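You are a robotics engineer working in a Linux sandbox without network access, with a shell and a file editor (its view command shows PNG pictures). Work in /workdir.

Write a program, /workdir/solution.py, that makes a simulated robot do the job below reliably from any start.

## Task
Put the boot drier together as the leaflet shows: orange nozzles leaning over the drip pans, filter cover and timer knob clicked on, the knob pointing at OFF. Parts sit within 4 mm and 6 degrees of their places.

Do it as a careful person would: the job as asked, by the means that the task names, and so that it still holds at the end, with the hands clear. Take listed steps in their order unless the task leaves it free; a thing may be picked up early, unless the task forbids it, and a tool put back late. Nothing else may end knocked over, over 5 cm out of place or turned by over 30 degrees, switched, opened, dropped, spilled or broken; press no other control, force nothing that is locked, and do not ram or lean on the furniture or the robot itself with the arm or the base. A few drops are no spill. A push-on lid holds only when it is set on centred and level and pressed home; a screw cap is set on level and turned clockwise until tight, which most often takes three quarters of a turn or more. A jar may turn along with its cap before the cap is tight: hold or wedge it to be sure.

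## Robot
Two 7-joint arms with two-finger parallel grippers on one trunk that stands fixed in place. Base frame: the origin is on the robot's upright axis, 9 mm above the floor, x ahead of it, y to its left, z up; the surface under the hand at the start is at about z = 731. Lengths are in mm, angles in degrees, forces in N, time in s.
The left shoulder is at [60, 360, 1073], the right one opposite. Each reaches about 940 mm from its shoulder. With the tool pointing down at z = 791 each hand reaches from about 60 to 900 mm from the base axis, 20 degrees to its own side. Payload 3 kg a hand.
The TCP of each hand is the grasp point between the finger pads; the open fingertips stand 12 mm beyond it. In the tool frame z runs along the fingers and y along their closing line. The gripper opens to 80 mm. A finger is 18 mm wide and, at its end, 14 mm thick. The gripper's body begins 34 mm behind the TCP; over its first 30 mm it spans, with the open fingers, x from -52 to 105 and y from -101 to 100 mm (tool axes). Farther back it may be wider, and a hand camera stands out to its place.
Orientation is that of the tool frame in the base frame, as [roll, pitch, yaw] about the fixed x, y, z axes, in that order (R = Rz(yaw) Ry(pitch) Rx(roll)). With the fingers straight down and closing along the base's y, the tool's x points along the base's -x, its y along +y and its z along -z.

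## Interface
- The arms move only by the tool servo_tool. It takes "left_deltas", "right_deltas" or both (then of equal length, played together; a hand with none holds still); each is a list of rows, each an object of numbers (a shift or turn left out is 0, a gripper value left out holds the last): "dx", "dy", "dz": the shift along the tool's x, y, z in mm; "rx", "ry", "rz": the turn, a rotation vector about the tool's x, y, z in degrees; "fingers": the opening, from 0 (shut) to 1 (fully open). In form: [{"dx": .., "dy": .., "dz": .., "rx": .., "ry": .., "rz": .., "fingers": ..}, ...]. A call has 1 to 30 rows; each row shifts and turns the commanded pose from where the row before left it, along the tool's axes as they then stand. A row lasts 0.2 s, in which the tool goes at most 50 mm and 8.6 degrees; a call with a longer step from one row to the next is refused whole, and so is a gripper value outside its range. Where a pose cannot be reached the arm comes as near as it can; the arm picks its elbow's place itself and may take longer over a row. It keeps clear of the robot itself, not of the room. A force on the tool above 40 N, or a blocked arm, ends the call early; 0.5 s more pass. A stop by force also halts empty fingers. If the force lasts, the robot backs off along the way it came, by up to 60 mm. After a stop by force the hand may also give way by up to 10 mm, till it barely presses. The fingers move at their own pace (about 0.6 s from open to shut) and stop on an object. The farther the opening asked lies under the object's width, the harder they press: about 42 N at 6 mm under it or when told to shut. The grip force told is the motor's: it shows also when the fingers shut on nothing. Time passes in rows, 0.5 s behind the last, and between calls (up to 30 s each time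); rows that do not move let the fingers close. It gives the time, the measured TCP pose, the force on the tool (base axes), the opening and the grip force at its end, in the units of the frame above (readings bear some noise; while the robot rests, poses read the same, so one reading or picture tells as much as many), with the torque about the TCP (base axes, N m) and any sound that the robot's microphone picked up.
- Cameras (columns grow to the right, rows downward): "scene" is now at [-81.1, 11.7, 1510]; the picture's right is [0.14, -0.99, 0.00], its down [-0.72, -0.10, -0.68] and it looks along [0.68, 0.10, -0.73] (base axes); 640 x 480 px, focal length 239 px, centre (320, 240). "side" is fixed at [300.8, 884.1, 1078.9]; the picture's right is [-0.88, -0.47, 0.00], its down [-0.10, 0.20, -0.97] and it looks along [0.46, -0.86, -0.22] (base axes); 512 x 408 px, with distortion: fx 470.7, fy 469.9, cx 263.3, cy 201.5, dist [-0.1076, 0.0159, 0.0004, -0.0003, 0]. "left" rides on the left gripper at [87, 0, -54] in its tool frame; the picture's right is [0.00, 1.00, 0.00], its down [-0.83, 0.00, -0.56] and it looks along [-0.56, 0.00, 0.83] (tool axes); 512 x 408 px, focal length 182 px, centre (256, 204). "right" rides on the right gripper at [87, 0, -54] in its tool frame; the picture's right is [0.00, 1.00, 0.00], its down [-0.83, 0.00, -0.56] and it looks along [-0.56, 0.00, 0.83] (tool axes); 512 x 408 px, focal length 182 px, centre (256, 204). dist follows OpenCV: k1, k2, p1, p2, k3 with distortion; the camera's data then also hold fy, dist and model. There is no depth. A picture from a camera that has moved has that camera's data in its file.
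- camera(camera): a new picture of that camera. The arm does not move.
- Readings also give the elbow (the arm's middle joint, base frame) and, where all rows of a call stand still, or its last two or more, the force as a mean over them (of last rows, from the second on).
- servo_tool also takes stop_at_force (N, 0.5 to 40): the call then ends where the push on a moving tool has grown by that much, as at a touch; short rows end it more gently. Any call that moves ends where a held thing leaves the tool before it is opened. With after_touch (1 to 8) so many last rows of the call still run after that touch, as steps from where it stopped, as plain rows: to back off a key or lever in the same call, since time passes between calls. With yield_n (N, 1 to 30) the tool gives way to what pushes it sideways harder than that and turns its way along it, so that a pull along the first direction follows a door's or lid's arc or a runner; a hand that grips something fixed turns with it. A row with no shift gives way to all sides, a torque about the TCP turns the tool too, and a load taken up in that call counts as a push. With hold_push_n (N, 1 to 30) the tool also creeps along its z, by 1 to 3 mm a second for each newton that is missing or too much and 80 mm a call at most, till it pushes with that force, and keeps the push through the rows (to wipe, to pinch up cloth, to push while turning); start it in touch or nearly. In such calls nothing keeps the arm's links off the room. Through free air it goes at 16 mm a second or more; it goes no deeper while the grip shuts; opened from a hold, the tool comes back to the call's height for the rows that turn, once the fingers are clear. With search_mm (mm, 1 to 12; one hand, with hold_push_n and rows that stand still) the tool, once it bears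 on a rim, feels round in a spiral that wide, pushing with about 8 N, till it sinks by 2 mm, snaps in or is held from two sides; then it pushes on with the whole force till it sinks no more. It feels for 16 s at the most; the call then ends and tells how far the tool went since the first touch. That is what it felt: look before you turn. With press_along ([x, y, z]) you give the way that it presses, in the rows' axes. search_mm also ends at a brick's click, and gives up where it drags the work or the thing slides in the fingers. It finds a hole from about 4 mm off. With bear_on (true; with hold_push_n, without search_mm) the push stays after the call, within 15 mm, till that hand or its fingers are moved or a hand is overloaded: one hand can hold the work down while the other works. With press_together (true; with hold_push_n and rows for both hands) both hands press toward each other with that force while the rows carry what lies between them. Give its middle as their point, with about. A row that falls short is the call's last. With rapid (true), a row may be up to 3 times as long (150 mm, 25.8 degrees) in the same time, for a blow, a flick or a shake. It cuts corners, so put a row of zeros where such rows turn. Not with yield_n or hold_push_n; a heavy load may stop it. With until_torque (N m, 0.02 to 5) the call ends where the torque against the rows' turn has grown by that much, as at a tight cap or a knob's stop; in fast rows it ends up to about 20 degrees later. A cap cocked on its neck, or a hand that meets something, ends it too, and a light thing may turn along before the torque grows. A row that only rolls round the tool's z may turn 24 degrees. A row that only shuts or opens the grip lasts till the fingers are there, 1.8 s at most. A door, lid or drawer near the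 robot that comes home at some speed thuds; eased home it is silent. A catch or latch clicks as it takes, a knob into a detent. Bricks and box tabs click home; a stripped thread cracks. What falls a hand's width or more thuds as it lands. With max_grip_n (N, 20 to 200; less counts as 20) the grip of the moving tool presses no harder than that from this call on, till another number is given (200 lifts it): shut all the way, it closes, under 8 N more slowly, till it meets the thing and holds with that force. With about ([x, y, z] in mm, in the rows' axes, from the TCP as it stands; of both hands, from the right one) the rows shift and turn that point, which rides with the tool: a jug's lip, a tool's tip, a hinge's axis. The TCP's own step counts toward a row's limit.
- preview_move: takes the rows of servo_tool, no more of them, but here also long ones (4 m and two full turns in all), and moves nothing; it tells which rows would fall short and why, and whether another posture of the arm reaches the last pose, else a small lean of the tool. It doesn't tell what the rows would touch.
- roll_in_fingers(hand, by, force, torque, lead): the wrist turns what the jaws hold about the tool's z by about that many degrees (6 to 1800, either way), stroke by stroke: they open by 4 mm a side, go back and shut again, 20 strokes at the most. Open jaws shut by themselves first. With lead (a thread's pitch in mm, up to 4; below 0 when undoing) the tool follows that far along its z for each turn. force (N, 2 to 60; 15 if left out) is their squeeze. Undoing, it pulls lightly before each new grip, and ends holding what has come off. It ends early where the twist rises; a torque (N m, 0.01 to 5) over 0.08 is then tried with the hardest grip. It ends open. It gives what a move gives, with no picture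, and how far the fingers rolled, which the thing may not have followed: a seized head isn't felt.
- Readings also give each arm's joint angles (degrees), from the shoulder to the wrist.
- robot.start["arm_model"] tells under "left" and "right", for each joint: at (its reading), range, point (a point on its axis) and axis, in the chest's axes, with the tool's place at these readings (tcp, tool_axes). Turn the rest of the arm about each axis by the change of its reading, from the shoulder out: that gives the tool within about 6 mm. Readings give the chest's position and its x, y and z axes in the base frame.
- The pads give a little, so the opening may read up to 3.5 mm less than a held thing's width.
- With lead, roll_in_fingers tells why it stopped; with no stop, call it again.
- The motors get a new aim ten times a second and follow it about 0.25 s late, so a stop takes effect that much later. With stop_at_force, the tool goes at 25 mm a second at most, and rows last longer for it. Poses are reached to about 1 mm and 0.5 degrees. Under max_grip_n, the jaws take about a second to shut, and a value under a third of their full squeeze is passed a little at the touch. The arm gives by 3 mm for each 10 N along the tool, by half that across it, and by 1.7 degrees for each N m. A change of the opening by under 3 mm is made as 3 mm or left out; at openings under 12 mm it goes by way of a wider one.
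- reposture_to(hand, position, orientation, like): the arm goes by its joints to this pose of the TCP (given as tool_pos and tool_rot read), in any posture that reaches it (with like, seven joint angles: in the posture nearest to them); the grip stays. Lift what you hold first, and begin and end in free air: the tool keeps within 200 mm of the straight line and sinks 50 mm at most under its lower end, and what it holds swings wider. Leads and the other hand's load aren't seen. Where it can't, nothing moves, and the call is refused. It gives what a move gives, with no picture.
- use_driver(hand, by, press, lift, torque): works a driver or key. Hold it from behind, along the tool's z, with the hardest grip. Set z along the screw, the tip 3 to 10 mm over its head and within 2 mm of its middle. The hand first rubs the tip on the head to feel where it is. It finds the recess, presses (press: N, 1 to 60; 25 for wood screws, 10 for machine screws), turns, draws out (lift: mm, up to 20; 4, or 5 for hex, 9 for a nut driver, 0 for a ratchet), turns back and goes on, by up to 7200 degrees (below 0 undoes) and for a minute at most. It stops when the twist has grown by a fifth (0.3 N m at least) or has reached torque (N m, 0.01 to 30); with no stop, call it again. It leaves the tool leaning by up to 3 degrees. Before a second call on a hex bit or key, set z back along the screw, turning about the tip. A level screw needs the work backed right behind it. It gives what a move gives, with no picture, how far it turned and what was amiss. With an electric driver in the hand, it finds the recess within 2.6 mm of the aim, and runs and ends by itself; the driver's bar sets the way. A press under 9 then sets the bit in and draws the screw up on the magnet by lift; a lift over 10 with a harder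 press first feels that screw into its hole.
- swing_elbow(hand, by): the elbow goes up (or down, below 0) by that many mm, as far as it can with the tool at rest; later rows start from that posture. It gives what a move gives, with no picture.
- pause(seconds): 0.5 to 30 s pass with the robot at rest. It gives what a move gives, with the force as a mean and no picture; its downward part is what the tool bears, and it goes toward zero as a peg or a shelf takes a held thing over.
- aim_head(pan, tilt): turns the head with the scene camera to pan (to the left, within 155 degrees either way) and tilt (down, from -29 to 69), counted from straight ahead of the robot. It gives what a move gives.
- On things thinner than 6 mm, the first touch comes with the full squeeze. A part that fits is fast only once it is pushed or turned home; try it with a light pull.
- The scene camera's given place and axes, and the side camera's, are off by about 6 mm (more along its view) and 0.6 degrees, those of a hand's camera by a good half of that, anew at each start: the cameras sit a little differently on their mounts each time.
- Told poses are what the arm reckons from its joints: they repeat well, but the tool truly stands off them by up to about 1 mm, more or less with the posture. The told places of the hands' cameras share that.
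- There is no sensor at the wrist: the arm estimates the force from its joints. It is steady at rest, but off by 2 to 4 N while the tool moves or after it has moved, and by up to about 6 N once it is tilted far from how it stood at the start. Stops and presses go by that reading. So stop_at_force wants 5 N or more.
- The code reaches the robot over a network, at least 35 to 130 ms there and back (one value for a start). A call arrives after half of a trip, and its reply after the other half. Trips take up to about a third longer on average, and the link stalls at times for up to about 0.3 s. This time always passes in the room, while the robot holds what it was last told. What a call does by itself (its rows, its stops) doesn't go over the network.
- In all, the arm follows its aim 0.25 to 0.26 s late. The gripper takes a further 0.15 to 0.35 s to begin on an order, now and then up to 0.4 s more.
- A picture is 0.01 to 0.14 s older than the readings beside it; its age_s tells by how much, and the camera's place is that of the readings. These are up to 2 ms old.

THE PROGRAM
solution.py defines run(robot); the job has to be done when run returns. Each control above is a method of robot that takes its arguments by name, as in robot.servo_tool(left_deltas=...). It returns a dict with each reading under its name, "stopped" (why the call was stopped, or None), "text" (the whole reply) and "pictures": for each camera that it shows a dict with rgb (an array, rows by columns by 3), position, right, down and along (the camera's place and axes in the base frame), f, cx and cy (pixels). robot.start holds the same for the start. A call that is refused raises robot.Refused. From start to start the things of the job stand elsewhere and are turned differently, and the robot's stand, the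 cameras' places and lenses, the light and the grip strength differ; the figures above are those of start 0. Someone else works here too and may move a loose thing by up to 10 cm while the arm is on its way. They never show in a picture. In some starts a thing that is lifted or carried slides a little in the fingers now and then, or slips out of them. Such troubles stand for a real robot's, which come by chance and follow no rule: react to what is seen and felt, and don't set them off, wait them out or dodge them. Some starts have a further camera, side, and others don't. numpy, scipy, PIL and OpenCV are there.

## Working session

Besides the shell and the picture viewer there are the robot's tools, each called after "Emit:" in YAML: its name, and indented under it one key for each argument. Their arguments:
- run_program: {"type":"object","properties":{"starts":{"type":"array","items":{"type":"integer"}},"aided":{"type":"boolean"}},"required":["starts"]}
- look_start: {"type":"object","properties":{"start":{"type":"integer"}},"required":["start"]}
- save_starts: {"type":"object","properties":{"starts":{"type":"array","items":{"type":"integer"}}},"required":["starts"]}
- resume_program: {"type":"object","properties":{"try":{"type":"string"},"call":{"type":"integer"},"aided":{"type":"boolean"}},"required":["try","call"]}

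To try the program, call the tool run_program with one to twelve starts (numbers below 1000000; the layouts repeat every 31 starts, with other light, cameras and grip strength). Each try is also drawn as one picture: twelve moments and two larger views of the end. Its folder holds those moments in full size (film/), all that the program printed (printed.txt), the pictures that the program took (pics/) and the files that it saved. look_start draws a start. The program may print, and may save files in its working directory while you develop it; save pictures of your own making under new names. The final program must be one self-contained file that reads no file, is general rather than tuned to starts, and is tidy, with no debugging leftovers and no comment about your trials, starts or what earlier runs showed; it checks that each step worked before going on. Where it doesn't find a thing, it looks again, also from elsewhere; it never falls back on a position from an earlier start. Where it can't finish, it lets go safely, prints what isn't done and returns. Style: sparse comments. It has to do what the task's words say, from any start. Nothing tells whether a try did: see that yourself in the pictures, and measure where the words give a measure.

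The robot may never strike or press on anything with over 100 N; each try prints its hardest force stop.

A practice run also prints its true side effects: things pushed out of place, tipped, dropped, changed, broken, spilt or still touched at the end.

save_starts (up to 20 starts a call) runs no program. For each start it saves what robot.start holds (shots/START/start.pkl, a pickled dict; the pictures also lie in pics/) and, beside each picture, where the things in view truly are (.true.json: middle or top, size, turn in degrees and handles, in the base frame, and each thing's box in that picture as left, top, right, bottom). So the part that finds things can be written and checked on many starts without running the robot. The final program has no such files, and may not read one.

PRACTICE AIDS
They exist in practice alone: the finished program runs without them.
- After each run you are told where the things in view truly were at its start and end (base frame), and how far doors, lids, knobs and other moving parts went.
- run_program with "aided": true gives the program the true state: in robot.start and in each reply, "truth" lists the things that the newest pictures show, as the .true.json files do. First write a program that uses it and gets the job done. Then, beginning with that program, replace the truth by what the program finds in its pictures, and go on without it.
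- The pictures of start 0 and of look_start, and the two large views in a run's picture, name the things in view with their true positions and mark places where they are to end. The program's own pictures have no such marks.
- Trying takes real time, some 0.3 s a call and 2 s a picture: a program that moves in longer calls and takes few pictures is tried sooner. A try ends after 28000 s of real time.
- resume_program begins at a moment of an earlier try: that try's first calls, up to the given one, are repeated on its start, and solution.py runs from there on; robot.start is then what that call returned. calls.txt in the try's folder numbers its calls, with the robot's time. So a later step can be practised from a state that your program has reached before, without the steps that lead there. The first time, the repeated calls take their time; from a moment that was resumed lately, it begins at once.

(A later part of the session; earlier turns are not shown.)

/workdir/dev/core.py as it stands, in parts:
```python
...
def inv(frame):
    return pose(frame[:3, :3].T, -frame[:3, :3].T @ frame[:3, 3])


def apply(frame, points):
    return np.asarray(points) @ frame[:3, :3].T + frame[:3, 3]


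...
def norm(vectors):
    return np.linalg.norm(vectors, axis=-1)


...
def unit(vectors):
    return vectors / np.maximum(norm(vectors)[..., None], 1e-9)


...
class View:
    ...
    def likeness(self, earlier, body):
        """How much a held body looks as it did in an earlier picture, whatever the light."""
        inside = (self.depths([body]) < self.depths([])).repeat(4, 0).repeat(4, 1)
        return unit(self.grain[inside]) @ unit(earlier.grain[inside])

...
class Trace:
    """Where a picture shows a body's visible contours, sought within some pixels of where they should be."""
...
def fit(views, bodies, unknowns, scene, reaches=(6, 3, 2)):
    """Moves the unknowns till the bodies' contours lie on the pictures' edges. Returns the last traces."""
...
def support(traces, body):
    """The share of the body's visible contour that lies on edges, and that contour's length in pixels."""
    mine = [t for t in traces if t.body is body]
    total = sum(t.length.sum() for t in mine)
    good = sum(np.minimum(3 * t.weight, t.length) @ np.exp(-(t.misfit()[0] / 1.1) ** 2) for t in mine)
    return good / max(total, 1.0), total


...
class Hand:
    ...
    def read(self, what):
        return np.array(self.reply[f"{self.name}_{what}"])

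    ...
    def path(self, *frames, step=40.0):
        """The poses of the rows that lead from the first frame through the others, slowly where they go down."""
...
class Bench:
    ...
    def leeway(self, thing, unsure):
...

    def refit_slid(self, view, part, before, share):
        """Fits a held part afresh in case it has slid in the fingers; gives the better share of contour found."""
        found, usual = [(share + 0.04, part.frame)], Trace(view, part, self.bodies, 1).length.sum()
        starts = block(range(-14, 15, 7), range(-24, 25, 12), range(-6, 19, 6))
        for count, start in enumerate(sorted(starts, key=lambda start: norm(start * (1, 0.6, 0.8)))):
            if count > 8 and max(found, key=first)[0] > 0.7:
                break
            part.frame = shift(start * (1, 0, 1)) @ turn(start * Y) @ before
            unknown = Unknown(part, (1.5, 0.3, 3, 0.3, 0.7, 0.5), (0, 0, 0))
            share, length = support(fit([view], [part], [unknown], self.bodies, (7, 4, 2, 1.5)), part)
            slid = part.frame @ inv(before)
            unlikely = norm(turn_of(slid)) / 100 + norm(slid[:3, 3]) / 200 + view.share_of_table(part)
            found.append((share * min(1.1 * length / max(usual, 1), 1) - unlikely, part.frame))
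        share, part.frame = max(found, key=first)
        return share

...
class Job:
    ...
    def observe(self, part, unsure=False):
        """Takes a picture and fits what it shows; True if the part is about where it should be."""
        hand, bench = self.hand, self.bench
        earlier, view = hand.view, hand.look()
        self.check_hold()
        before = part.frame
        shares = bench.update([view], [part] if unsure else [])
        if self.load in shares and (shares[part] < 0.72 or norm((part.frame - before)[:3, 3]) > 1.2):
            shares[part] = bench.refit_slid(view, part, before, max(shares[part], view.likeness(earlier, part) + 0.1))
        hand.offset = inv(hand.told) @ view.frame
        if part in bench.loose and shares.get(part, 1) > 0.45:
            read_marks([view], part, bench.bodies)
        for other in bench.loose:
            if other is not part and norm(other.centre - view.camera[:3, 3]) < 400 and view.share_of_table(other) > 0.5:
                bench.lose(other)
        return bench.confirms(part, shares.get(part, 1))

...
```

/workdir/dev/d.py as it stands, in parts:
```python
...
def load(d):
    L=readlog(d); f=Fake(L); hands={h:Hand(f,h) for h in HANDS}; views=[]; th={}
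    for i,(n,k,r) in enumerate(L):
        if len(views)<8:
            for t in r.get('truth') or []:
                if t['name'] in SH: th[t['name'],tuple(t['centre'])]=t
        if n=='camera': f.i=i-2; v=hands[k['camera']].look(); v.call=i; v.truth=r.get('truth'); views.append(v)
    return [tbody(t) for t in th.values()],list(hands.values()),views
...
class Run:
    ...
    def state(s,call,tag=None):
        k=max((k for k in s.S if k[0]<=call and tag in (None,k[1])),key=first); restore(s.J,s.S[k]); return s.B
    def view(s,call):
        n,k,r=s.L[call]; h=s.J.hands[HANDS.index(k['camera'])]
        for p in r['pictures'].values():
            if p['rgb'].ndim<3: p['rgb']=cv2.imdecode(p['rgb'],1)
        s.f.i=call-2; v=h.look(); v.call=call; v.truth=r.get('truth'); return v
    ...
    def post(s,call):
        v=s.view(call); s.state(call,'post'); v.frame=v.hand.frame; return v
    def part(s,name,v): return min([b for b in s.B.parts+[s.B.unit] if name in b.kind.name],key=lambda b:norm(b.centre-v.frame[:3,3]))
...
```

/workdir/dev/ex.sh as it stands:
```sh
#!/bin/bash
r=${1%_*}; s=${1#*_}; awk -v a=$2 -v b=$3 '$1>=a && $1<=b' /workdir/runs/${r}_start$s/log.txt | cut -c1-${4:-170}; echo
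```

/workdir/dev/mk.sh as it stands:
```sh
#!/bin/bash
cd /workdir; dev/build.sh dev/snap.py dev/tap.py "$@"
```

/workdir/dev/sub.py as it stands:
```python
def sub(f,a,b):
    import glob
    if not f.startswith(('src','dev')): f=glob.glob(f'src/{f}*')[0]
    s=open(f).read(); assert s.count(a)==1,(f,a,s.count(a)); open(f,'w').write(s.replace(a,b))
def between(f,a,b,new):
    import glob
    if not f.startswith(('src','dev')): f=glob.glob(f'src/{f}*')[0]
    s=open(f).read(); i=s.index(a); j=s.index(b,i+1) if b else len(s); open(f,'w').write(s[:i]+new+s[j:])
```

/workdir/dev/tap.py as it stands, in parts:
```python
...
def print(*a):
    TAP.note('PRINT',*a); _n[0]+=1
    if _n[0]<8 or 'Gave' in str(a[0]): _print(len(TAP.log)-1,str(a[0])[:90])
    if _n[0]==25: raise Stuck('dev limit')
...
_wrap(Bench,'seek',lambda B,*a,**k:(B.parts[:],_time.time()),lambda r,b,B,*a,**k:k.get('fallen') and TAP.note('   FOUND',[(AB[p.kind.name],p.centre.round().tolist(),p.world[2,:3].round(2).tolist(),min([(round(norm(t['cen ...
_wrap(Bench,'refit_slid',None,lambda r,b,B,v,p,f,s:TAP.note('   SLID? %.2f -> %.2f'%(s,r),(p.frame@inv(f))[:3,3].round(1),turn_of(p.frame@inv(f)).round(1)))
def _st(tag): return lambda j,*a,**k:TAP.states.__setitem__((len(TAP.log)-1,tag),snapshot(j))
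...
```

```bash
cd /workdir; export OMP_NUM_THREADS=1; python3 dev/ev.py 024 | cut -c1-220; cat > dev/t50.py <<'E'
import pickle,numpy as np,glob,re,sys
for d in sorted(sum([glob.glob('runs/%s_start*'%p) for p in sys.argv[1:]],[])):
    try: T=open(d+'/log.txt').read().split('\n'); L=pickle.load(open(d+'/log.pkl','rb'))
    except Exception: continue
    cur=None
    for l in T:
        if 'CARRY' in l: cur=('kn' if 'knob' in l else 'co' if 'cover' in l else None, 'left' if 'left' in l else 'right')
        m=re.match(r'(\d+)\s+click',l)
        if m and cur[0]:
            e=int(m[1])-2; h=cur[1]; s=e
            while 'stop_at_force' not in L[s][1]: s-=1
            z0=np.array(L[s][2][h+'_tool_pos'])
            print(d[5:],cur[0],' | '.join('%s %s F%s%s'%(k.get('hold_push_n','f'),(r[h+'_tool_pos']-z0).round(1).tolist(),np.round(r[h+'_ft_force']).astype(int).tolist(),' '+r['heard'] if r.get('heard') else '') for n,k,r in L[s:e+1]).replace(', ',','))
E
python3 dev/t50.py 024 | sort -k2,2
```

```text
024_start112 526 calls 981.9 s 20 carries 8 slid? 16 ['timer knob 0.5 z0.7 y-1 t0']
      42 the glove paddle left the fingers
      67 the air filter left the fingers
      176 the cedar block left the fingers
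      244 the drip pan left the fingers
024_start306 478 calls 876.7 s 17 carries 6 slid? 16 ['timer knob 0.7 z1.7 y0 t0']
      58 the filter cover isn't where it was
      360 the boot duct doesn't go in
024_start307 424 calls 775.7 s 16 carries 5 slid? 16 ['timer knob 0.7 z0.7 y1 t0']
      46 the air filter isn't where it was
024_start308 508 calls 952.6 s 19 carries 11 slid? 16 ['timer knob 0.0 z0.7 y-1 t0']
      142 the drip pan isn't where it was
      184 the drip pan isn't where it was
      280 the glove duct left the fingers
024_start309 420 calls 829.2 s 15 carries 8 slid? 16 ['timer knob 0.8 z0.7 y1 t0']
      201 no proper hold on the glove duct
024_start310 507 calls 923.9 s 17 carries 7 slid? 16 ['air filter 0.5 z-1.3 y0 t4', 'timer knob 0.7 z0.7 y-1 t0']
      84 the filter cover doesn't go in
024_start112 co f [0.0,0.0,0.0] F[0,0,0] | 15 [0.0,0.0,-1.1] F[-8,3,15] snap | f [-0.1,0.1,5.1] F[0,-1,1]
024_start306 co f [0.0,0.0,0.0] F[2,-1,1] | 15 [-0.2,0.1,-1.4] F[-4,1,17] snap | f [-0.4,0.0,6.4] F[2,-2,1]
024_start307 co f [0.0,0.0,0.0] F[0,0,-1] | 15 [-0.1,0.0,-1.3] F[-5,4,15] snap | f [-0.3,-1.0,6.7] F[-1,0,-1]
024_start308 co f [0.0,0.0,0.0] F[0,-1,1] | 15 [-0.1,0.3,-1.4] F[-6,1,15] snap | f [-1.4,0.5,5.2] F[0,-2,-1]
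024_start309 co f [0.0,0.0,0.0] F[0,0,2] | 15 [-0.2,-0.2,-5.8] F[-2,-3,16] snap | f [-0.8,-0.2,1.8] F[0,0,0]
024_start310 co f [0.0,0.0,0.0] F[0,0,2] | 15 [0.2,-0.2,-0.4] F[-6,2,15] | 25 [-0.2,-0.2,-1.6] F[-13,4,24] snap | f [-0.1,-0.3,0.6] F[0,1,1]
024_start112 kn f [0.0,0.0,0.0] F[1,1,-1] | 15 [0.3,0.0,-0.3] F[-6,-4,15] | 25 [0.0,-0.3,-1.2] F[-10,-8,25] snap | f [-0.2,0.8,-0.3] F[2,0,0]
024_start306 kn f [0.0,0.0,0.0] F[1,-2,2] | 15 [0.1,-0.2,-0.2] F[-3,1,15] | 25 [-0.1,-0.1,-1.3] F[-7,3,25] snap | f [-0.3,-0.1,1.7] F[2,-1,0]
024_start307 kn f [0.0,0.0,0.0] F[0,0,1] | 15 [0.1,0.0,-0.3] F[-5,-4,15] | 25 [0.3,-0.3,-1.5] F[-8,-7,24] snap | f [-0.3,-0.3,0.8] F[0,-1,0]
024_start308 kn f [0.0,0.0,0.0] F[1,0,-1] | 15 [0.1,0.2,-0.7] F[-5,-3,15] | 25 [0.1,-0.4,-1.2] F[-10,-7,26] snap | f [0.1,-0.5,-1.1] F[0,-1,2]
024_start309 kn f [0.0,0.0,0.0] F[-1,-1,1] | 15 [0.0,0.1,-0.4] F[-7,-5,16] | 25 [-0.2,-0.1,-1.5] F[-10,-7,26] snap | f [-0.4,-0.2,0.0] F[-1,-1,0]
024_start310 kn f [0.0,0.0,0.0] F[0,0,1] snap
```

```bash
cd /workdir && dev/ex.sh 024_310 36 135 150 | grep -v "see \[" ; python3 - <<'E'
import pickle,numpy as np
L=pickle.load(open('/workdir/runs/024_start310/log.pkl','rb'))
last=None
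for i,(n,k,r) in enumerate(L[:140]):
    T={t['name']:t for t in r.get('truth') or []}
    if i>40 and 'air filter' in T:
        s=[(T[x]['centre'],T[x]['yaw'],T[x]['tilt']) for x in ('air filter','filter cover') if x in T]
        if s!=last: print(i,s)
        last=s
E
```

```text
37    grip 49.0 33.9 [0.7 0.4 1.3]
40    SLID? 0.63 -> 0.77 [-1.3 -0.   1.5] [ 0.   0.6 -0.1]
49    !  3 (left hand): it sank and bears again, or is held from two sides; the comm [-2.2, -0.2, -7.7]
49    push 9.3 -> 1.6 True [ 1.1 -0.8  2.7]
50    settle fi 0.0 0.0 True
53    settle fi 2.1 0.1 True
53 CARRY filter cover left cost 19 w 64 76.0 at [663.  22. 746.] lean 0 0 seat [-0. -0. 22.]
59    grip 63.7 34.1 [-0.3  2.3  1.2]
62    SLID? 0.78 -> 0.82 [-1.3  0.  -0.4] [-0.1  0.   0.2]
69    SLID? 0.97 -> 1.01 [ 2.5  0.  -0.1] [-0. -0.  0.]
71    !  3 (left hand): it sank and bears again, or is held from two sides; the comm [-2.6, 0.3, -10.2]
71    push 22.6 -> 12.3 False [0.2 1.  3.3]
75    SLID? 0.92 -> 0.96 [ 0.6  0.  -0.1] [ 0. -0. -0.]
77    !  3 (left hand): it sank and bears again, or is held from two sides; the comm [-2.6, -1.7, -10.1]
77    push 22.4 -> 12.3 False [-0.8 -0.2  2.2]
81    SLID? 0.95 -> 0.99 [-0.6  0.   0. ] [-0.   0.   0.1]
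83    !  3 (left hand): it sank and bears again, or is held from two sides; the comm [-1.5, -0.9, -9.8]
83    push 22.1 -> 12.4 False [-1.  -0.3  2.4]
84 PRINT the filter cover doesn't go in
104    FOUND [] missing ['co'] 2.9s
116    WAYUP co False 1.0 5 79 [0]
116    FOUND [('co', [498.0, 198.0, 745.0], [0.0, 0.0, 1.0], (4, 0))] missing [] 3.0s
116    FOUND [] missing [] 0.0s
116    FOUND [] missing [] 0.0s
116 CARRY filter cover left cost 17 w 64 76.0 at [498. 198. 745.] lean 0 0 seat [-0. -0. 22.]
120    WAYUP co False 1.0 79 127 [0]
122    grip 63.7 33.5 [ 1.1 -1.5  2.1]
134    !  3 (left hand): it sank and bears again, or is held from two sides; the comm [-1.6, 1.1, -9.1]
134    push 12.7 -> 3.4 True [-0.6  0.4  4.1]
135    settle co 0.0 0.0 False

41 [([627.0, 185.0, 848.0], 140.0, 0), ([663.0, 24.0, 749.0], -97.0, 0)]
42 [([759.0, 157.0, 849.0], -92.0, 2), ([663.0, 24.0, 749.0], -97.0, 0)]
43 [([760.0, 156.0, 849.0], -92.0, 1), ([663.0, 24.0, 749.0], -97.0, 0)]
45 [([761.0, 156.0, 817.0], -92.0, 2), ([663.0, 24.0, 749.0], -97.0, 0)]
47 [([761.0, 157.0, 817.0], -92.0, 2), ([663.0, 24.0, 749.0], -97.0, 0)]
48 [([763.0, 156.0, 808.0], -92.0, 2), ([663.0, 24.0, 749.0], -97.0, 0)]
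49 [([760.0, 156.0, 800.0], -92.0, 2), ([663.0, 24.0, 749.0], -97.0, 0)]
60 [([760.0, 156.0, 800.0], -92.0, 2), ([664.0, 24.0, 774.0], -97.0, 0)]
63 [([760.0, 156.0, 800.0], -92.0, 2), ([664.0, 24.0, 861.0], -97.0, 0)]
64 [([760.0, 156.0, 800.0], -92.0, 2), ([769.0, 153.0, 861.0], -92.0, 0)]
67 [([760.0, 156.0, 800.0], -92.0, 2), ([761.0, 156.0, 831.0], -91.0, 0)]
70 [([760.0, 156.0, 800.0], -91.0, 5), ([764.0, 155.0, 822.0], -92.0, 1)]
71 [([760.0, 156.0, 800.0], -91.0, 5), ([762.0, 156.0, 812.0], -91.0, 1)]
72 [([760.0, 156.0, 800.0], -91.0, 5), ([761.0, 156.0, 830.0], -91.0, 1)]
73 [([760.0, 156.0, 800.0], -91.0, 5), ([764.0, 155.0, 831.0], -91.0, 0)]
76 [([760.0, 156.0, 800.0], -91.0, 5), ([764.0, 155.0, 822.0], -91.0, 0)]
77 [([760.0, 156.0, 800.0], -91.0, 5), ([762.0, 153.0, 812.0], -91.0, 0)]
78 [([760.0, 156.0, 800.0], -91.0, 5), ([762.0, 154.0, 830.0], -91.0, 0)]
79 [([760.0, 156.0, 800.0], -91.0, 5), ([764.0, 156.0, 830.0], -91.0, 0)]
82 [([760.0, 156.0, 800.0], -91.0, 5), ([764.0, 155.0, 821.0], -91.0, 0)]
83 [([760.0, 156.0, 800.0], -91.0, 4), ([763.0, 154.0, 812.0], -91.0, 0)]
84 [([760.0, 156.0, 800.0], -91.0, 4), ([763.0, 154.0, 831.0], -91.0, 0)]
85 [([760.0, 156.0, 800.0], -91.0, 4), ([762.0, 154.0, 847.0], -91.0, 0)]
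86 [([760.0, 156.0, 800.0], -91.0, 4), ([498.0, 202.0, 845.0], 89.0, 2)]
87 [([760.0, 156.0, 800.0], -91.0, 4), ([500.0, 198.0, 848.0], 89.0, 0)]
88 [([760.0, 156.0, 800.0], -91.0, 4), ([499.0, 198.0, 749.0], 89.0, 0)]
89 [([760.0, 156.0, 800.0], -91.0, 4), ([499.0, 199.0, 749.0], 89.0, 0)]
122 [([760.0, 156.0, 800.0], -91.0, 4), ([499.0, 198.0, 749.0], 89.0, 0)]
123 [([760.0, 156.0, 800.0], -91.0, 4), ([498.0, 198.0, 774.0], 89.0, 0)]
126 [([760.0, 156.0, 800.0], -91.0, 4), ([498.0, 198.0, 862.0], 89.0, 0)]
127 [([760.0, 156.0, 800.0], -91.0, 4), ([761.0, 156.0, 862.0], -92.0, 0)]
128 [([760.0, 156.0, 800.0], -91.0, 4), ([761.0, 156.0, 862.0], -91.0, 0)]
130 [([760.0, 156.0, 800.0], -91.0, 4), ([761.0, 157.0, 832.0], -92.0, 0)]
131 [([760.0, 156.0, 800.0], -91.0, 4), ([761.0, 157.0, 831.0], -92.0, 0)]
133 [([760.0, 156.0, 800.0], -91.0, 4), ([762.0, 156.0, 812.0], -91.0, 1)]
134 [([760.0, 156.0, 800.0], -91.0, 4), ([760.0, 157.0, 803.0], -91.0, 0)]
135 [([760.0, 156.0, 800.0], -91.0, 4), ([760.0, 156.0, 803.0], -91.0, 0)]
138 [([760.0, 156.0, 800.0], -91.0, 4), ([761.0, 156.0, 803.0], -91.0, 0)]
```

```bash
cd /workdir && export OMP_NUM_THREADS=1; cat dev/pv.py | head -30; python3 dev/pv.py 024_310 66:cover 69:cover; cat dev/hs.py | head -40
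```

```text
from d import *
ims=[]
for a in sys.argv[1:]:
    if ':' not in a: R=Run(a); continue
    c,name=a.split(':'); v=R.post(int(c)); ims.append(crop(v,R.part(name,v),R.B.bodies))
cv2.imwrite('pics/k.png',tile(ims,min(4,len(ims))))
import glob,re,collections,numpy as np,sys,pickle
H=collections.defaultdict(list); S=collections.defaultdict(list); rep=[]
for d in sorted(sum((glob.glob(f'runs/{a}*') for a in sys.argv[1:]),[])):
    for l in open(d+'/log.txt'):
        if m:=re.search(r'CARRY (\w+ \w+)',l): k=m[1]
        if m:=re.search(r'push (\S+) -> (\S+) True',l): H[k].append(float(m[2])); S[k].append(float(m[1])-float(m[2])>2)
    L=pickle.load(open(d+'/log.pkl','rb')); rep.append(sum(n=='reposture_to' for n,_,_ in L))
for k in H: print(k,len(H[k]),np.percentile(H[k],[0,10,50,90,100]).round(1),'searched %.2f'%np.mean(S[k]))
print(rep)
```

View /workdir/pics/k.png

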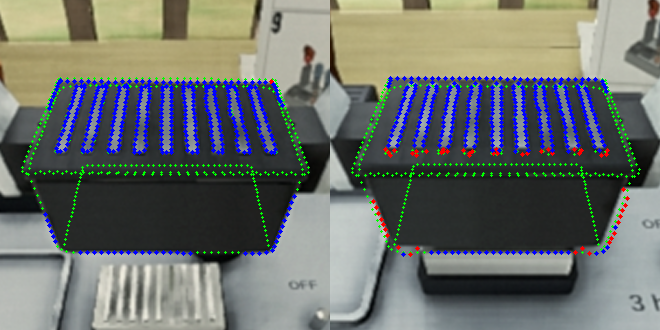

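```bash
cd /workdir && cat dev/d.py; sed -n 1,275p src/30_fit.py; dev/ex.sh 024_310 62 69 200
```

```text
import sys; sys.path.insert(0,'/workdir/dev')
from core import *
import core
from util import tile
import pickle,time,glob,types
np.set_printoptions(precision=2,suppress=True,linewidth=190)
SH={'drier unit':UNIT,'boot duct':BOOT_DUCT,'glove duct':GLOVE_DUCT,'boot nozzle':NOZZLE,'glove paddle':PADDLE,'drip pan':PAN,'air filter':FILTER,'cedar block':CEDAR,'filter cover':COVER,'timer knob':KNOB,'leaflet':LEAFLET}
NM={id(v):k for k,v in SH.items()}
def tbody(t):
    sh=SH[t['name']]; b=Body(sh,shift([*t['centre'][:2],t['foot_top_z'][0]])@turn(Z*t['yaw'])@shift(-sh.centre*[1,1,0])); b.name=t['name']; return b
def readlog(d):
    L=pickle.load(open(d+'/log.pkl','rb'))
    for n,k,r in L:
        for p in r['pictures'].values(): p['rgb']=cv2.imdecode(p['rgb'],1)
    return L
class Fake:
    Refused=type('Refused',(Exception,),{})
    def __init__(s,L): s.L=L; s.start=L[0][2]; s.i=0
    def __getattr__(s,name):
        def call(**kw):
            s.i+=1
            assert s.L[s.i][0]==name,(s.i,name,s.L[s.i][0])
            return s.L[s.i][2]
        return call
def load(d):
    L=readlog(d); f=Fake(L); hands={h:Hand(f,h) for h in HANDS}; views=[]; th={}
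    for i,(n,k,r) in enumerate(L):
        if len(views)<8:
            for t in r.get('truth') or []:
                if t['name'] in SH: th[t['name'],tuple(t['centre'])]=t
        if n=='camera': f.i=i-2; v=hands[k['camera']].look(); v.call=i; v.truth=r.get('truth'); views.append(v)
    return [tbody(t) for t in th.values()],list(hands.values()),views
def draw(view,bodies,scene,k=3,crop=None,pad=8):
    im=cv2.resize(np.clip(view.rgb[:,:,::-1],0,255).astype(np.uint8),None,fx=k,fy=k,interpolation=cv2.INTER_CUBIC)
    for b in bodies:
        pts,px,n,_,_=view.outline(b)
        if not len(px): continue
        vis=view.cast(px,scene)[0]>norm(apply(view.seen(b),pts))-3
        for q in px[vis]: cv2.circle(im,tuple(((q+.5)*k*16-8).astype(int)),14,(0,255,0),-1,cv2.LINE_AA,4)
    if crop is not None:
        px=view.pixels(apply(view.seen(crop),crop.shape.corners)); a=np.maximum(px.min(0)-pad,0)*k; b=(px.max(0)+pad)*k
        im=im[int(a[1]):int(b[1]),int(a[0]):int(b[0])]
    return im[::-1,::-1].copy()
exec(open('/workdir/dev/snap.py').read())
class Run:
    def __init__(s,d):
        s.d=d=d if '/' in d else 'runs/%s_start%s'%tuple(d.split('_')); s.L=pickle.load(open(d+'/log.pkl','rb')); s.S=pickle.load(open(d+'/states.pkl','rb')); s.f=Fake(s.L); s.J=Job(s.f); s.B=s.J.bench
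    def state(s,call,tag=None):
        k=max((k for k in s.S if k[0]<=call and tag in (None,k[1])),key=first); restore(s.J,s.S[k]); return s.B
    def view(s,call):
        n,k,r=s.L[call]; h=s.J.hands[HANDS.index(k['camera'])]
        for p in r['pictures'].values():
            if p['rgb'].ndim<3: p['rgb']=cv2.imdecode(p['rgb'],1)
        s.f.i=call-2; v=h.look(); v.call=call; v.truth=r.get('truth'); return v
    def views(s,a,b): return [s.view(i) for i in range(a,min(b+1,len(s.L))) if s.L[i][0]=='camera']
    def post(s,call):
        v=s.view(call); s.state(call,'post'); v.frame=v.hand.frame; return v
    def part(s,name,v): return min([b for b in s.B.parts+[s.B.unit] if name in b.kind.name],key=lambda b:norm(b.centre-v.frame[:3,3]))
def crop(v,b,scene,size=330,pad=10,marks=True):
    px=v.pixels(apply(v.seen(b),b.shape.corners)); c=(px.min(0)+px.max(0))/2; h=(px.max(0)-px.min(0)).max()/2+pad; k=size/2/h
    M=np.array([[-k,0,size/2+k*c[0]],[0,-k,size/2+k*c[1]]]); im=cv2.warpAffine(np.clip(v.rgb[:,:,::-1],0,255).astype(np.uint8),M,(size,size),flags=cv2.INTER_CUBIC); P=lambda q:tuple((M@np.r_[q,1]).round().astype(int))
    if marks:
        for q in v.outline(b)[1]: cv2.circle(im,P(q),1,(0,255,0),-1)
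        t=Trace(v,b,scene,2)
        for q,w,l in zip(t.found,t.weight,t.length): cv2.circle(im,P(q),2,(255,0,0) if w>l/3 else (0,0,255),-1)
    return im
# ---------------------------------------------------------------- fitting shapes to pictures

TABLE_RGB = np.array([170, 160, 110], np.float32)
FREE = 50.0
ON_TABLE, LYING = (FREE, FREE, 0.4, 0.1, 0.1, FREE), (FREE, FREE, 0.4, 0.5, 0.5, FREE)


def contrast_table():
    """For each paint against each other, the colour weights that are larger on the first."""
    table = np.zeros((VAGUE + 1, VAGUE + 1, 3))
    pairs = {(GREY, TABLE): (-0.44, -0.22, 0.87), (WHITE, TABLE): (-0.7, -0.2, 1.1), (WHITE, GREY): (1.6, 0.3, -1.5),
             (ORANGE, TABLE): (0.62, -0.72, -0.32), (BROWN, TABLE): (1.2, -1.6, 0), (BLUE, DARK): (-0.62, 0, 0.78)}
    pairs.update({(paint, DARK): (0.58, 0.58, 0.58) for paint in (TABLE, GREY, WHITE)})
    pairs.update({(BLUE, ground): (-0.72, -0.25, 0.65) for ground in (TABLE, GREY, WHITE)})
    for ground in (DARK, GREY, WHITE, BLUE):
        pairs.update({(ORANGE, ground): (0.75, -0.2, -0.63), (BROWN, ground): (1.3, -0.3, -1.15)})
    for (a, b), weights in pairs.items():
        table[a, b], table[b, a] = weights, np.negative(weights)
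    return table


CONTRAST = contrast_table()


class Body:
    """A shape at a pose: in the base frame, or in the frame of the hand or body that carries it."""

    def __init__(self, shape, frame, parent=None):
        self.shape, self.frame, self.parent = shape, frame, parent

    @property
    def world(self):
        return self.parent.frame @ self.frame if self.parent else self.frame

    @property
    def centre(self):
        return apply(self.world, self.shape.centre)

    def attach(self, parent):
        self.frame, self.parent = inv(parent.frame) @ self.world if parent else self.world, parent


class Mount:
    """A camera's pose on its hand, and how many pixels bright areas bleed into dark ones in its pictures."""

    def __init__(self, frame):
        self.frame, self.bleed = frame, 0.54


class View:
    """A hand camera's picture, with the tool's pose and the fingers as they stood."""

    def __init__(self, hand, picture):
        self.hand, self.frame, self.mount = hand, hand.frame, hand.mount
        self.focal, self.middle = picture["f"], np.array([picture["cx"], picture["cy"]]) - 0.5
        self.rgb = balanced(picture["rgb"])
        side = shift(Y * hand.opening / 2)
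        self.fingers = [Body(FINGER, side, hand), Body(FINGER, turn(180 * Z) @ side, hand)]
        self.gripper = self.fingers + [Body(PALM, pose(), hand)]

    @property
    def camera(self):
        return self.frame @ self.mount.frame

    def seen(self, body):
        """The body's pose in the camera's frame."""
        return inv(self.mount.frame) @ body.frame if body.parent is self.hand else inv(self.camera) @ body.world

    def pixels(self, points):
        return self.middle + self.focal * points[..., :2] / np.maximum(points[..., 2:], 1.0)

    def rays(self, pixels):
        return unit(np.c_[(pixels - self.middle) / self.focal, np.ones(len(pixels))])

    def within(self, pixels, margin=3):
        return ((pixels > margin) & (pixels < np.array(self.rgb.shape[1::-1]) - 1 - margin)).all(-1)

    def cast(self, pixels, bodies):
        """Distance and paint that the bodies and the gripper should show at the pixels."""
        rays = self.rays(pixels)
        depth, paint = np.full(len(rays), np.inf), np.full(len(rays), TABLE)
        for body in bodies + self.gripper:
            seen = self.seen(body)
            which = passing(apply(seen, body.shape.centre), body.shape.radius, rays)
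            if len(which):
                found, colour = body.shape.cast(inv(seen)[:3, 3], rays[which] @ seen[:3, :3])
                nearer = found < depth[which]
                depth[which[nearer]], paint[which[nearer]] = found[nearer], colour[nearer]
        return depth, paint

    def depths(self, bodies):
        """The distance to the bodies and the gripper at every fourth pixel."""
        coarse = np.mgrid[2:self.rgb.shape[0]:4, 2:self.rgb.shape[1]:4]
        return self.cast(coarse.reshape(2, -1).T[:, ::-1], bodies)[0].reshape(coarse.shape[1:])

    def paints(self):
        """Each pixel's paint, judged by its colour."""
        rgb = cv2.GaussianBlur(self.rgb, (3, 3), 0.6)
        red, green, blue = np.log(rgb + 8).transpose(2, 0, 1)
        warm, cool, light = red - green, blue - green, rgb.max(2)
        rules = {HIDDEN: ndimage.binary_dilation(self.depths([]) < np.inf, border_value=1).repeat(4, 0).repeat(4, 1),
                 ORANGE: (warm > 0.28) & (cool < -0.52), BROWN: (warm > 0.15) & (cool < -0.22),
                 BLUE: (warm < -0.2) & (cool > 0.1), TABLE: (warm > -0.02) & (cool < -0.21) & (light > 55),
                 DARK: light < 80, GREY: abs(warm) < 0.11}
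        return np.select(list(rules.values()), list(rules), VAGUE).astype(np.uint8)

    def paint_at(self, points, screens=()):
        points = apply(inv(self.camera), points)
        column, row = self.pixels(points).round().astype(int).clip(0, np.array(self.paints.shape[::-1]) - 1).T
        if screens:
            return np.where(norm(points) > self.depths(screens)[row // 4, column // 4], HIDDEN, self.paints[row, column])
        return self.paints[row, column]

    def share_of_table(self, body):
        """How much bare table shows where the body should."""
        return (self.paint_at(apply(body.world, body.shape.skin[0])) == TABLE).mean()

    def grain(self):
        light = np.log(self.rgb.mean(2) + 15)
        return np.tanh(20 * (cv2.GaussianBlur(light, (0, 0), 1) - cv2.GaussianBlur(light, (0, 0), 2.5)))

    def likeness(self, earlier, body):
        """How much a held body looks as it did in an earlier picture, whatever the light."""
        inside = (self.depths([body]) < self.depths([])).repeat(4, 0).repeat(4, 1)
        return unit(self.grain[inside]) @ unit(earlier.grain[inside])

    def shows_colour_of(self, body, scene):
        """For some pixels where the body should be in plain sight, whether they have its colour."""
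        pixels = self.pixels(apply(self.seen(body), body.shape.skin[0]))
        pixels = pixels[self.within(pixels)]
        column, row = pixels[self.cast(pixels, [body])[0] <= self.cast(pixels, scene)[0]].round().astype(int).T
        paints = self.paints[row, column]
        return np.isin(paints[paints != HIDDEN], list(LOOKS[body.shape]))

    def outline(self, body):
        """The body's contours: points in its frame, their pixels, outward normals, paints and lengths."""
        seen, edges = self.seen(body), body.shape.edges
        sight = edges[:, 0] - inv(seen)[:3, 3]
        which = np.flatnonzero((sight * edges[:, 2]).sum(1) * (sight * edges[:, 3]).sum(1) < 0)
        points, steps, one, other = edges[which].transpose(1, 0, 2) @ seen[:3, :3].T
        points = points + seen[:3, 3]
        pixels = self.pixels(points)
        along = self.pixels(points + steps) - pixels
        normals = unit(along)[:, ::-1] * (1, -1)
        normals *= np.sign(((self.pixels(points + 0.1 * (one + other)) - pixels) * normals).sum(1))[:, None]
        keep = self.within(pixels) & (points[:, 2] > 20)
        return (edges[which[keep], 0], pixels[keep], normals[keep], body.shape.edge_paint[which[keep]],
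                norm(along[keep]))


def balanced(rgb):
    """The picture scaled so that the table has its usual colour."""
    rgb = rgb.astype(np.float32)
    some = rgb[:300:4, ::4].reshape(-1, 3)
    red, green, blue = some.T
    wood = (green > 70) & (blue < 0.93 * green) & (blue > 0.4 * green) & (abs(red / (green + 1) - 1.05) < 0.17)
    return rgb * (TABLE_RGB / np.median(some[wood], axis=0)) if wood.sum() > 200 else rgb


def sample(image, pixels):
    pixels = pixels.astype(np.float32)
    return cv2.remap(image, pixels[..., 0], pixels[..., 1], cv2.INTER_LINEAR, borderMode=cv2.BORDER_REPLICATE)


class Trace:
    """Where a picture shows a body's visible contours, sought within some pixels of where they should be."""

    def __init__(self, view, body, scene, reach):
        self.view, self.body = view, body
        points, pixels, normals, paint, length = view.outline(body)
        distance = norm(apply(view.seen(body), points))
        aside = np.array([[0], [-0.7], [0.7], [1.9]]) + np.array([[0], [0], [1], [1]]) * 0.6 * view.focal / distance
        probes = pixels + aside[..., None] * normals
        depth, shown = (a.reshape(4, -1) for a in view.cast(probes.reshape(-1, 2), scene))
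        weights = CONTRAST[paint, shown[2]]
        keep = (depth[0] > distance - 2) & (shown[1] == paint) & (shown[2] == shown[3]) & weights.any(1)
        self.points, self.normals, self.length = points[keep], normals[keep], length[keep]
        self.found, self.weight, self.darker = pixels[keep], np.zeros(keep.sum()), np.zeros(keep.sum())
        if keep.any():
            self.seek(weights[keep], reach)

    def seek(self, weights, reach):
        steps = np.arange(-reach - 1.25, reach + 1.3, 0.5)
        line = self.found[:, None] + steps[:, None] * self.normals[:, None]
        aside = (self.normals[:, ::-1] * (1, -1))[:, None]
        colours = sum(sample(self.view.rgb, line + k * aside) for k in (-1, 0, 1)) / 3
        level = (colours * weights[:, None]).sum(2)
        fall, steps = level[:, :-3] - level[:, 3:], steps[:-3] + 0.75
        inner = fall[:, 1:-1]
        peaks = np.where((inner >= fall[:, :-2]) & (inner > fall[:, 2:]), np.maximum(inner, 0), 0)
        best = (peaks * np.exp(-0.5 * (steps[1:-1] / reach) ** 2)).argmax(1)
        rows = np.arange(len(best))
        before, peak, after = (fall[rows, best + k] for k in range(3))
        fine = np.clip(0.25 * (after - before) / np.maximum(2 * peak - before - after, 1e-3), -0.5, 0.5)
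        self.found = self.found + (steps[best + 1] + fine)[:, None] * self.normals
        inside, outside = (sample(self.view.rgb, (self.found + k * self.normals)[None])[0] for k in (-1.5, 1.5))
        share = (inside - outside) * weights
        darker = (share * (outside - inside) / (outside + inside + 1)).sum(1) / np.maximum(share.sum(1), 5)
        self.darker = np.clip(darker, -1, 1)
        self.found += self.view.mount.bleed * self.darker[:, None] * self.normals
        self.weight = np.clip((peaks[rows, best] - 5) / 15, 0, 1) * self.length

    def misfit(self):
        """Each point's miss in pixels, its place in the base frame, and the miss's gradient there."""
        view, camera = self.view, self.view.camera
        points = apply(view.seen(self.body), self.points)
        miss = ((view.pixels(points) - self.found) * self.normals).sum(1)
        depth = np.maximum(points[:, 2:], 1.0)
        slope = np.c_[self.normals, -(self.normals * points[:, :2] / depth).sum(1)] * view.focal / depth
        return miss, apply(camera, points), slope @ camera[:3, :3].T


class Unknown:
    """Lets a thing's frame shift and turn about a pivot, as far as the spreads (mm, degrees) make likely."""

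    def __init__(self, thing, spread, pivot=None):
        self.thing, self.start, self.spread = thing, thing.frame, np.array(spread, float)
        self.pivot = thing.frame[:3, 3] if pivot is None else np.array(pivot, float)
        self.change = np.zeros(6)

    def step(self, by):
        self.change += by
        self.thing.frame = shift(self.change[:3]) @ turn(self.change[3:], self.pivot) @ self.start

    def jacobian(self, trace, points, slope):
        view, body = trace.view, trace.body
        held = body.parent is view.hand
        if self.thing is body:
            sign, parent = 1, view.frame if held else body.world @ inv(body.frame)
        elif self.thing is body.parent:
            sign, parent = 1, pose()
        elif self.thing is view.mount:
            sign, parent = -1, view.frame
        elif self.thing is view and not held:
            sign, parent = -1, pose()
        else:
            return None
        arm = points - apply(parent, self.pivot + self.change[:3])
        return sign * np.c_[slope @ parent[:3, :3], np.radians(np.cross(arm, slope) @ parent[:3, :3])]


def fit(views, bodies, unknowns, scene, reaches=(6, 3, 2)):
    """Moves the unknowns till the bodies' contours lie on the pictures' edges. Returns the last traces."""
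    prior = np.concatenate([u.spread for u in unknowns]) ** -2
    for reach in reaches:
        traces = [Trace(view, body, scene, reach) for view in views
                  for body in bodies + (view.fingers if any(u.thing is view.mount for u in unknowns) else [])]
        for width in (0.6 * reach, 0.35 * reach, 0.2 * reach):
            normal = np.diag(prior)
            pull = -prior * np.concatenate([u.change for u in unknowns])
            for trace in traces:
                miss, points, slope = trace.misfit()
                blocks = {i: u.jacobian(trace, points, slope) for i, u in enumerate(unknowns)}
                used = [i for i in blocks if blocks[i] is not None]
                if used and len(miss):
                    columns = np.concatenate([np.arange(6) + 6 * i for i in used])
                    jacobian = np.hstack([blocks[i] for i in used])
                    weighted = jacobian.T * (trace.weight / (1 + (miss / width) ** 2))
                    normal[np.ix_(columns, columns)] += weighted @ jacobian
                    pull[columns] -= weighted @ miss
            for unknown, by in zip(unknowns, np.linalg.solve(normal, pull).reshape(-1, 6)):
                unknown.step(by)
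    return traces


def support(traces, body):
    """The share of the body's visible contour that lies on edges, and that contour's length in pixels."""
    mine = [t for t in traces if t.body is body]
    total = sum(t.length.sum() for t in mine)
    good = sum(np.minimum(3 * t.weight, t.length) @ np.exp(-(t.misfit()[0] / 1.1) ** 2) for t in mine)
    return good / max(total, 1.0), total


62    see [-1.8 -0.1  0.1] pa86 co78 gp92 gd77 kn91 ('held', [-1.3, 0.1, -0.4], [-0.1, 0.0, 0.2])
62    SLID? 0.78 -> 0.82 [-1.3  0.  -0.4] [-0.1  0.   0.2]
66    see [ 0.9 -2.  -1.4] U75 co80 pa91 bd99 bd98 ce71 fi79 ('held', [0.2, 0.0, -0.3], [-0.1, 0.0, 0.0])
69    see [ 0.7 -1.8 -0.4] U78 co78 pa94 bd99 gd20 bd75 no94 ('held', [2.5, 0.0, -0.1], [-0.0, -0.0, 0.0])
69    SLID? 0.97 -> 1.01 [ 2.5  0.  -0.1] [-0. -0.  0.]
```

```bash
cd /workdir && cat dev/snap.py && python3 - <<'E'
import sys; sys.path.insert(0,'dev')
from sub import *
sub('70','''bench.refit_slid(view, part, before, max(shares[part], view.likeness(earlier, part) + 0.1))''','''bench.refit_slid(view, part, before, shares[part], view.likeness(earlier, part))''')
sub('50','''    def refit_slid(self, view, part, before, share):
        """Fits a held part afresh in case it has slid in the fingers; gives the better share of contour found."""
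        found, usual = [(share + 0.04, part.frame)], Trace(view, part, self.bodies, 1).length.sum()
''','''    def refit_slid(self, view, part, before, share, likeness):
        """Fits a held part afresh in case it has slid in the fingers; gives the best share of contour found."""
        moved, part.frame = (share, part.frame), before
        stayed = support(fit([view], [part], [self.leeway(part, False)], self.bodies, (1.5, 1.5)), part)[0], part.frame
        share, part.frame = max(moved, stayed, key=first)
        found, usual = [(max(share, likeness + 0.1) + 0.04, part.frame)], Trace(view, part, self.bodies, 1).length.sum()
''')
sub('dev/tap.py','lambda r,b,B,v,p,f,s:TAP','lambda r,b,B,v,p,f,s,l:TAP')
E
dev/mk.sh; cat > dev/t51.py <<'E'
from d import *
import collections
E=collections.defaultdict(list)
for d in sorted(sum([glob.glob('runs/%s*'%p) for p in sys.argv[1:]],[])):
    R=Run(d); J=R.J; chain=None; prev=None
    for (c,tag) in sorted(R.S):
        if tag!='pre' or (c+2,'post') not in R.S: continue
        R.state(c+2,'post'); 
        old=J.load and J.load.frame
        R.state(c,'pre'); p=J.load
        if not p: chain=None; prev=c+2; continue
        if chain is not None: p.frame=chain
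        h=J.hand; R.view(prev); e=h.view; R.view(c+2); h.view=e; R.f.i=c; prev=c+2
        try: J.observe(p)
        except Trouble: continue
        chain=p.frame; T=[t for t in R.L[c+2][2].get('truth') or [] if t['name']==p.kind.name]; U=[t for t in R.L[c+2][2].get('truth') or [] if t['name']=='drier unit']
        if R.L[c][1].get('stop_at_force')==10 and T and U and norm((p.centre-R.B.unit.centre)[:2])<130:
            t=min(T,key=lambda t:norm(t['centre']-p.centre)); tc=apply(inv(h.frame),np.array(t['centre'])+R.B.unit.centre-U[0]['centre'])
            a,b=[norm((apply(f,p.shape.centre)-tc)[:2]) for f in (old,chain)]
            E[p.kind.name].append((a,b))
            if abs(a-b)>0.8 or b>2.5: print(d[5:],c+2,p.kind.name,'%.1f %.1f'%(a,b))
for k,v in E.items(): print(k,len(v),np.mean(v,0),np.max(v,0))
E
export OMP_NUM_THREADS=1; (python3 dev/t51.py 024 > /tmp/a.txt 2>&1 &  python3 dev/t51.py 021 > /tmp/b.txt 2>&1; wait); tail -30 /tmp/a.txt /tmp/b.txt 2>/dev/null || (tail -n 30 /tmp/a.txt; tail -n 30 /tmp/b.txt)
```

```text
def snapshot(J):
    B=J.bench
    return dict(height=B.height,unit=B.unit.frame,leaflet=B.leaflet.frame,ground=B.ground,seats=[(KINDS.index(s.kind),s.frame) for s in B.seats],
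      parts=[(KINDS.index(p.kind),p.frame,'u' if p.parent is B.unit else p.parent.name if p.parent else None,B.seats.index(p.seat) if p.seat else None) for p in B.parts],
      clues=list(B.clues),clicked=[KINDS.index(k) for k in B.clicked],hand=J.hand.name,mounts=[h.mount.frame for h in J.hands],offsets=[h.offset for h in J.hands])
def restore(J,S):
    B=J.bench; H={h.name:h for h in J.hands}; B.height=S['height']; B.unit=Part(BASE,S['unit']); B.leaflet=Body(LEAFLET,S['leaflet']); B.ground=S['ground']
    B.seats=[Part(KINDS[k],min(KINDS[k].seats,key=lambda s:abs(s-f).sum()),B.unit) for k,f in S['seats']]; B.parts=[]; J.load=None
    for k,f,par,seat in S['parts']:
        p=Part(KINDS[k],f,B.unit if par=='u' else H.get(par)); p.seat=None if seat is None else B.seats[seat]; B.parts.append(p)
        if par in H: J.load=p
    B.clues=list(S['clues']); B.clicked={KINDS[k] for k in S['clicked']}; J.hand=H[S['hand']]
    for h,m,o in zip(J.hands,S['mounts'],S['offsets']): h.mount.frame=m; h.offset=o
024_start306 358 boot duct 2.6 2.6
024_start308 461 boot nozzle 3.8 3.8
024_start309 254 glove duct 3.3 1.2
024_start310 69 filter cover 3.1 3.1
024_start310 75 filter cover 3.1 3.2
024_start310 81 filter cover 3.2 3.2
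air filter 6 [0.9  0.81] [1.36 1.36]
filter cover 11 [1.64 1.66] [3.16 3.23]
timer knob 6 [0.98 0.98] [2.12 2.12]
cedar block 6 [0.56 0.56] [1.15 1.15]
drip pan 12 [1.02 1.02] [2.09 2.09]
glove duct 12 [0.9  0.73] [3.28 1.63]
glove paddle 12 [0.83 0.83] [1.62 1.62]
boot duct 15 [1.33 1.33] [2.61 2.61]
boot nozzle 12 [1.44 1.44] [3.79 3.79]
021_start231 365 glove duct 3.1 3.1
021_start302 44 air filter 2.6 2.6
021_start302 66 filter cover 2.8 2.8
021_start302 314 boot duct 2.5 2.5
air filter 8 [1.08 1.08] [2.63 2.63]
filter cover 8 [0.94 0.94] [2.85 2.85]
timer knob 7 [0.71 0.71] [1.02 1.02]
cedar block 7 [0.41 0.41] [1.03 1.03]
drip pan 14 [0.99 0.99] [1.54 1.54]
glove duct 14 [1.06 1.06] [3.11 3.11]
glove paddle 14 [0.71 0.71] [2.24 2.24]
boot duct 14 [0.83 0.83] [2.54 2.54]
boot nozzle 14 [0.86 0.86] [1.45 1.45]
```

```bash
cd /workdir && cat > dev/t52.py <<'E'
from d import *
import collections
out=[]
for d in sorted(sum([glob.glob('runs/%s*'%p) for p in sys.argv[2:]],[])):
    R=Run(d); J=R.J; prev=None
    for (c,tag) in sorted(R.S):
        if tag!='post': continue
        v=R.post(c); p=J.load
        T=p and [t for t in R.L[c][2].get('truth') or [] if t['name']==p.kind.name]
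        if not T: prev=None; continue
        t=min(T,key=lambda t:norm(t['centre']-p.centre)); tc=apply(inv(J.hand.told),np.array(t['centre']))
        if prev: out.append((d[5:],c,p.kind.name,v.likeness(prev[0],p),norm(tc-prev[1]),norm(apply(p.frame,p.shape.centre)-prev[2])))
        prev=(v,tc,apply(p.frame,p.shape.centre))
pickle.dump(out,open(sys.argv[1],'wb'))
E
export OMP_NUM_THREADS=1; (python3 dev/t52.py /tmp/a.pk 024 020 &  python3 dev/t52.py /tmp/b.pk 021; wait); python3 - <<'E'
import pickle,numpy as np
o=pickle.load(open('/tmp/a.pk','rb'))+pickle.load(open('/tmp/b.pk','rb'))
for k in dict.fromkeys(x[2] for x in o):
    l=[x[3] for x in o if x[2]==k and x[4]<2]; print(k,len(l),np.percentile(l,[0,10,50,90]).round(2),'moved:',[(round(float(x[3]),2),round(float(x[4]),1),round(float(x[5]),1)) for x in o if x[2]==k and x[4]>=2.3])
print([(x[0][9:],x[1],x[2][-4:],round(float(x[3]),2),round(float(x[4]),1),round(float(x[5]),1)) for x in o if x[4]<2.3 and x[5]>1.3])
E
```

```text
glove paddle 74 [0.42 0.52 0.74 0.88] moved: []
air filter 57 [0.35 0.55 0.69 0.88] moved: []
filter cover 44 [0.72 0.76 0.87 0.93] moved: []
timer knob 35 [0.1  0.31 0.54 0.67] moved: []
cedar block 35 [-0.07  0.17  0.49  0.65] moved: []
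drip pan 70 [0.39 0.51 0.66 0.79] moved: [(0.07, 3.5, 3.2)]
glove duct 76 [0.33 0.55 0.7  0.8 ] moved: [(0.23, 3.8, 3.9), (0.59, 2.8, 0.1)]
boot duct 87 [0.39 0.53 0.64 0.79] moved: []
boot nozzle 68 [0.32 0.48 0.76 0.9 ] moved: [(0.01, 2.8, 2.8), (0.19, 4.6, 4.5), (0.27, 2.4, 3.8), (0.26, 7.3, 7.0)]
[('112', 165, 'lock', 0.05, 1.3, 2.5), ('231', 180, 'lter', 0.57, 0.6, 1.9), ('231', 461, 'duct', 0.58, 0.8, 1.3), ('306', 345, 'duct', 0.47, 0.6, 6.2), ('307', 329, 'duct', 0.61, 1.2, 1.6), ('308', 483, 'zzle', 0.48, 0.6, 1.5), ('309', 109, 'knob', 0.4, 0.9, 1.8), ('309', 186, ' pan', 0.71, 0.7, 1.3), ('309', 232, 'duct', 0.76, 0.9, 3.2), ('309', 254, 'duct', 0.89, 1.2, 2.1), ('310', 69, 'over', 0.87, 1.1, 2.5), ('231', 229, 'lock', 0.6, 0.5, 2.0), ('231', 284, ' pan', 0.31, 2.1, 1.6), ('301', 171, ' pan', 0.51, 0.6, 1.7), ('303', 325, 'zzle', 0.6, 0.9, 1.6), ('304', 60, 'lter', 0.43, 0.9, 1.6)]
```

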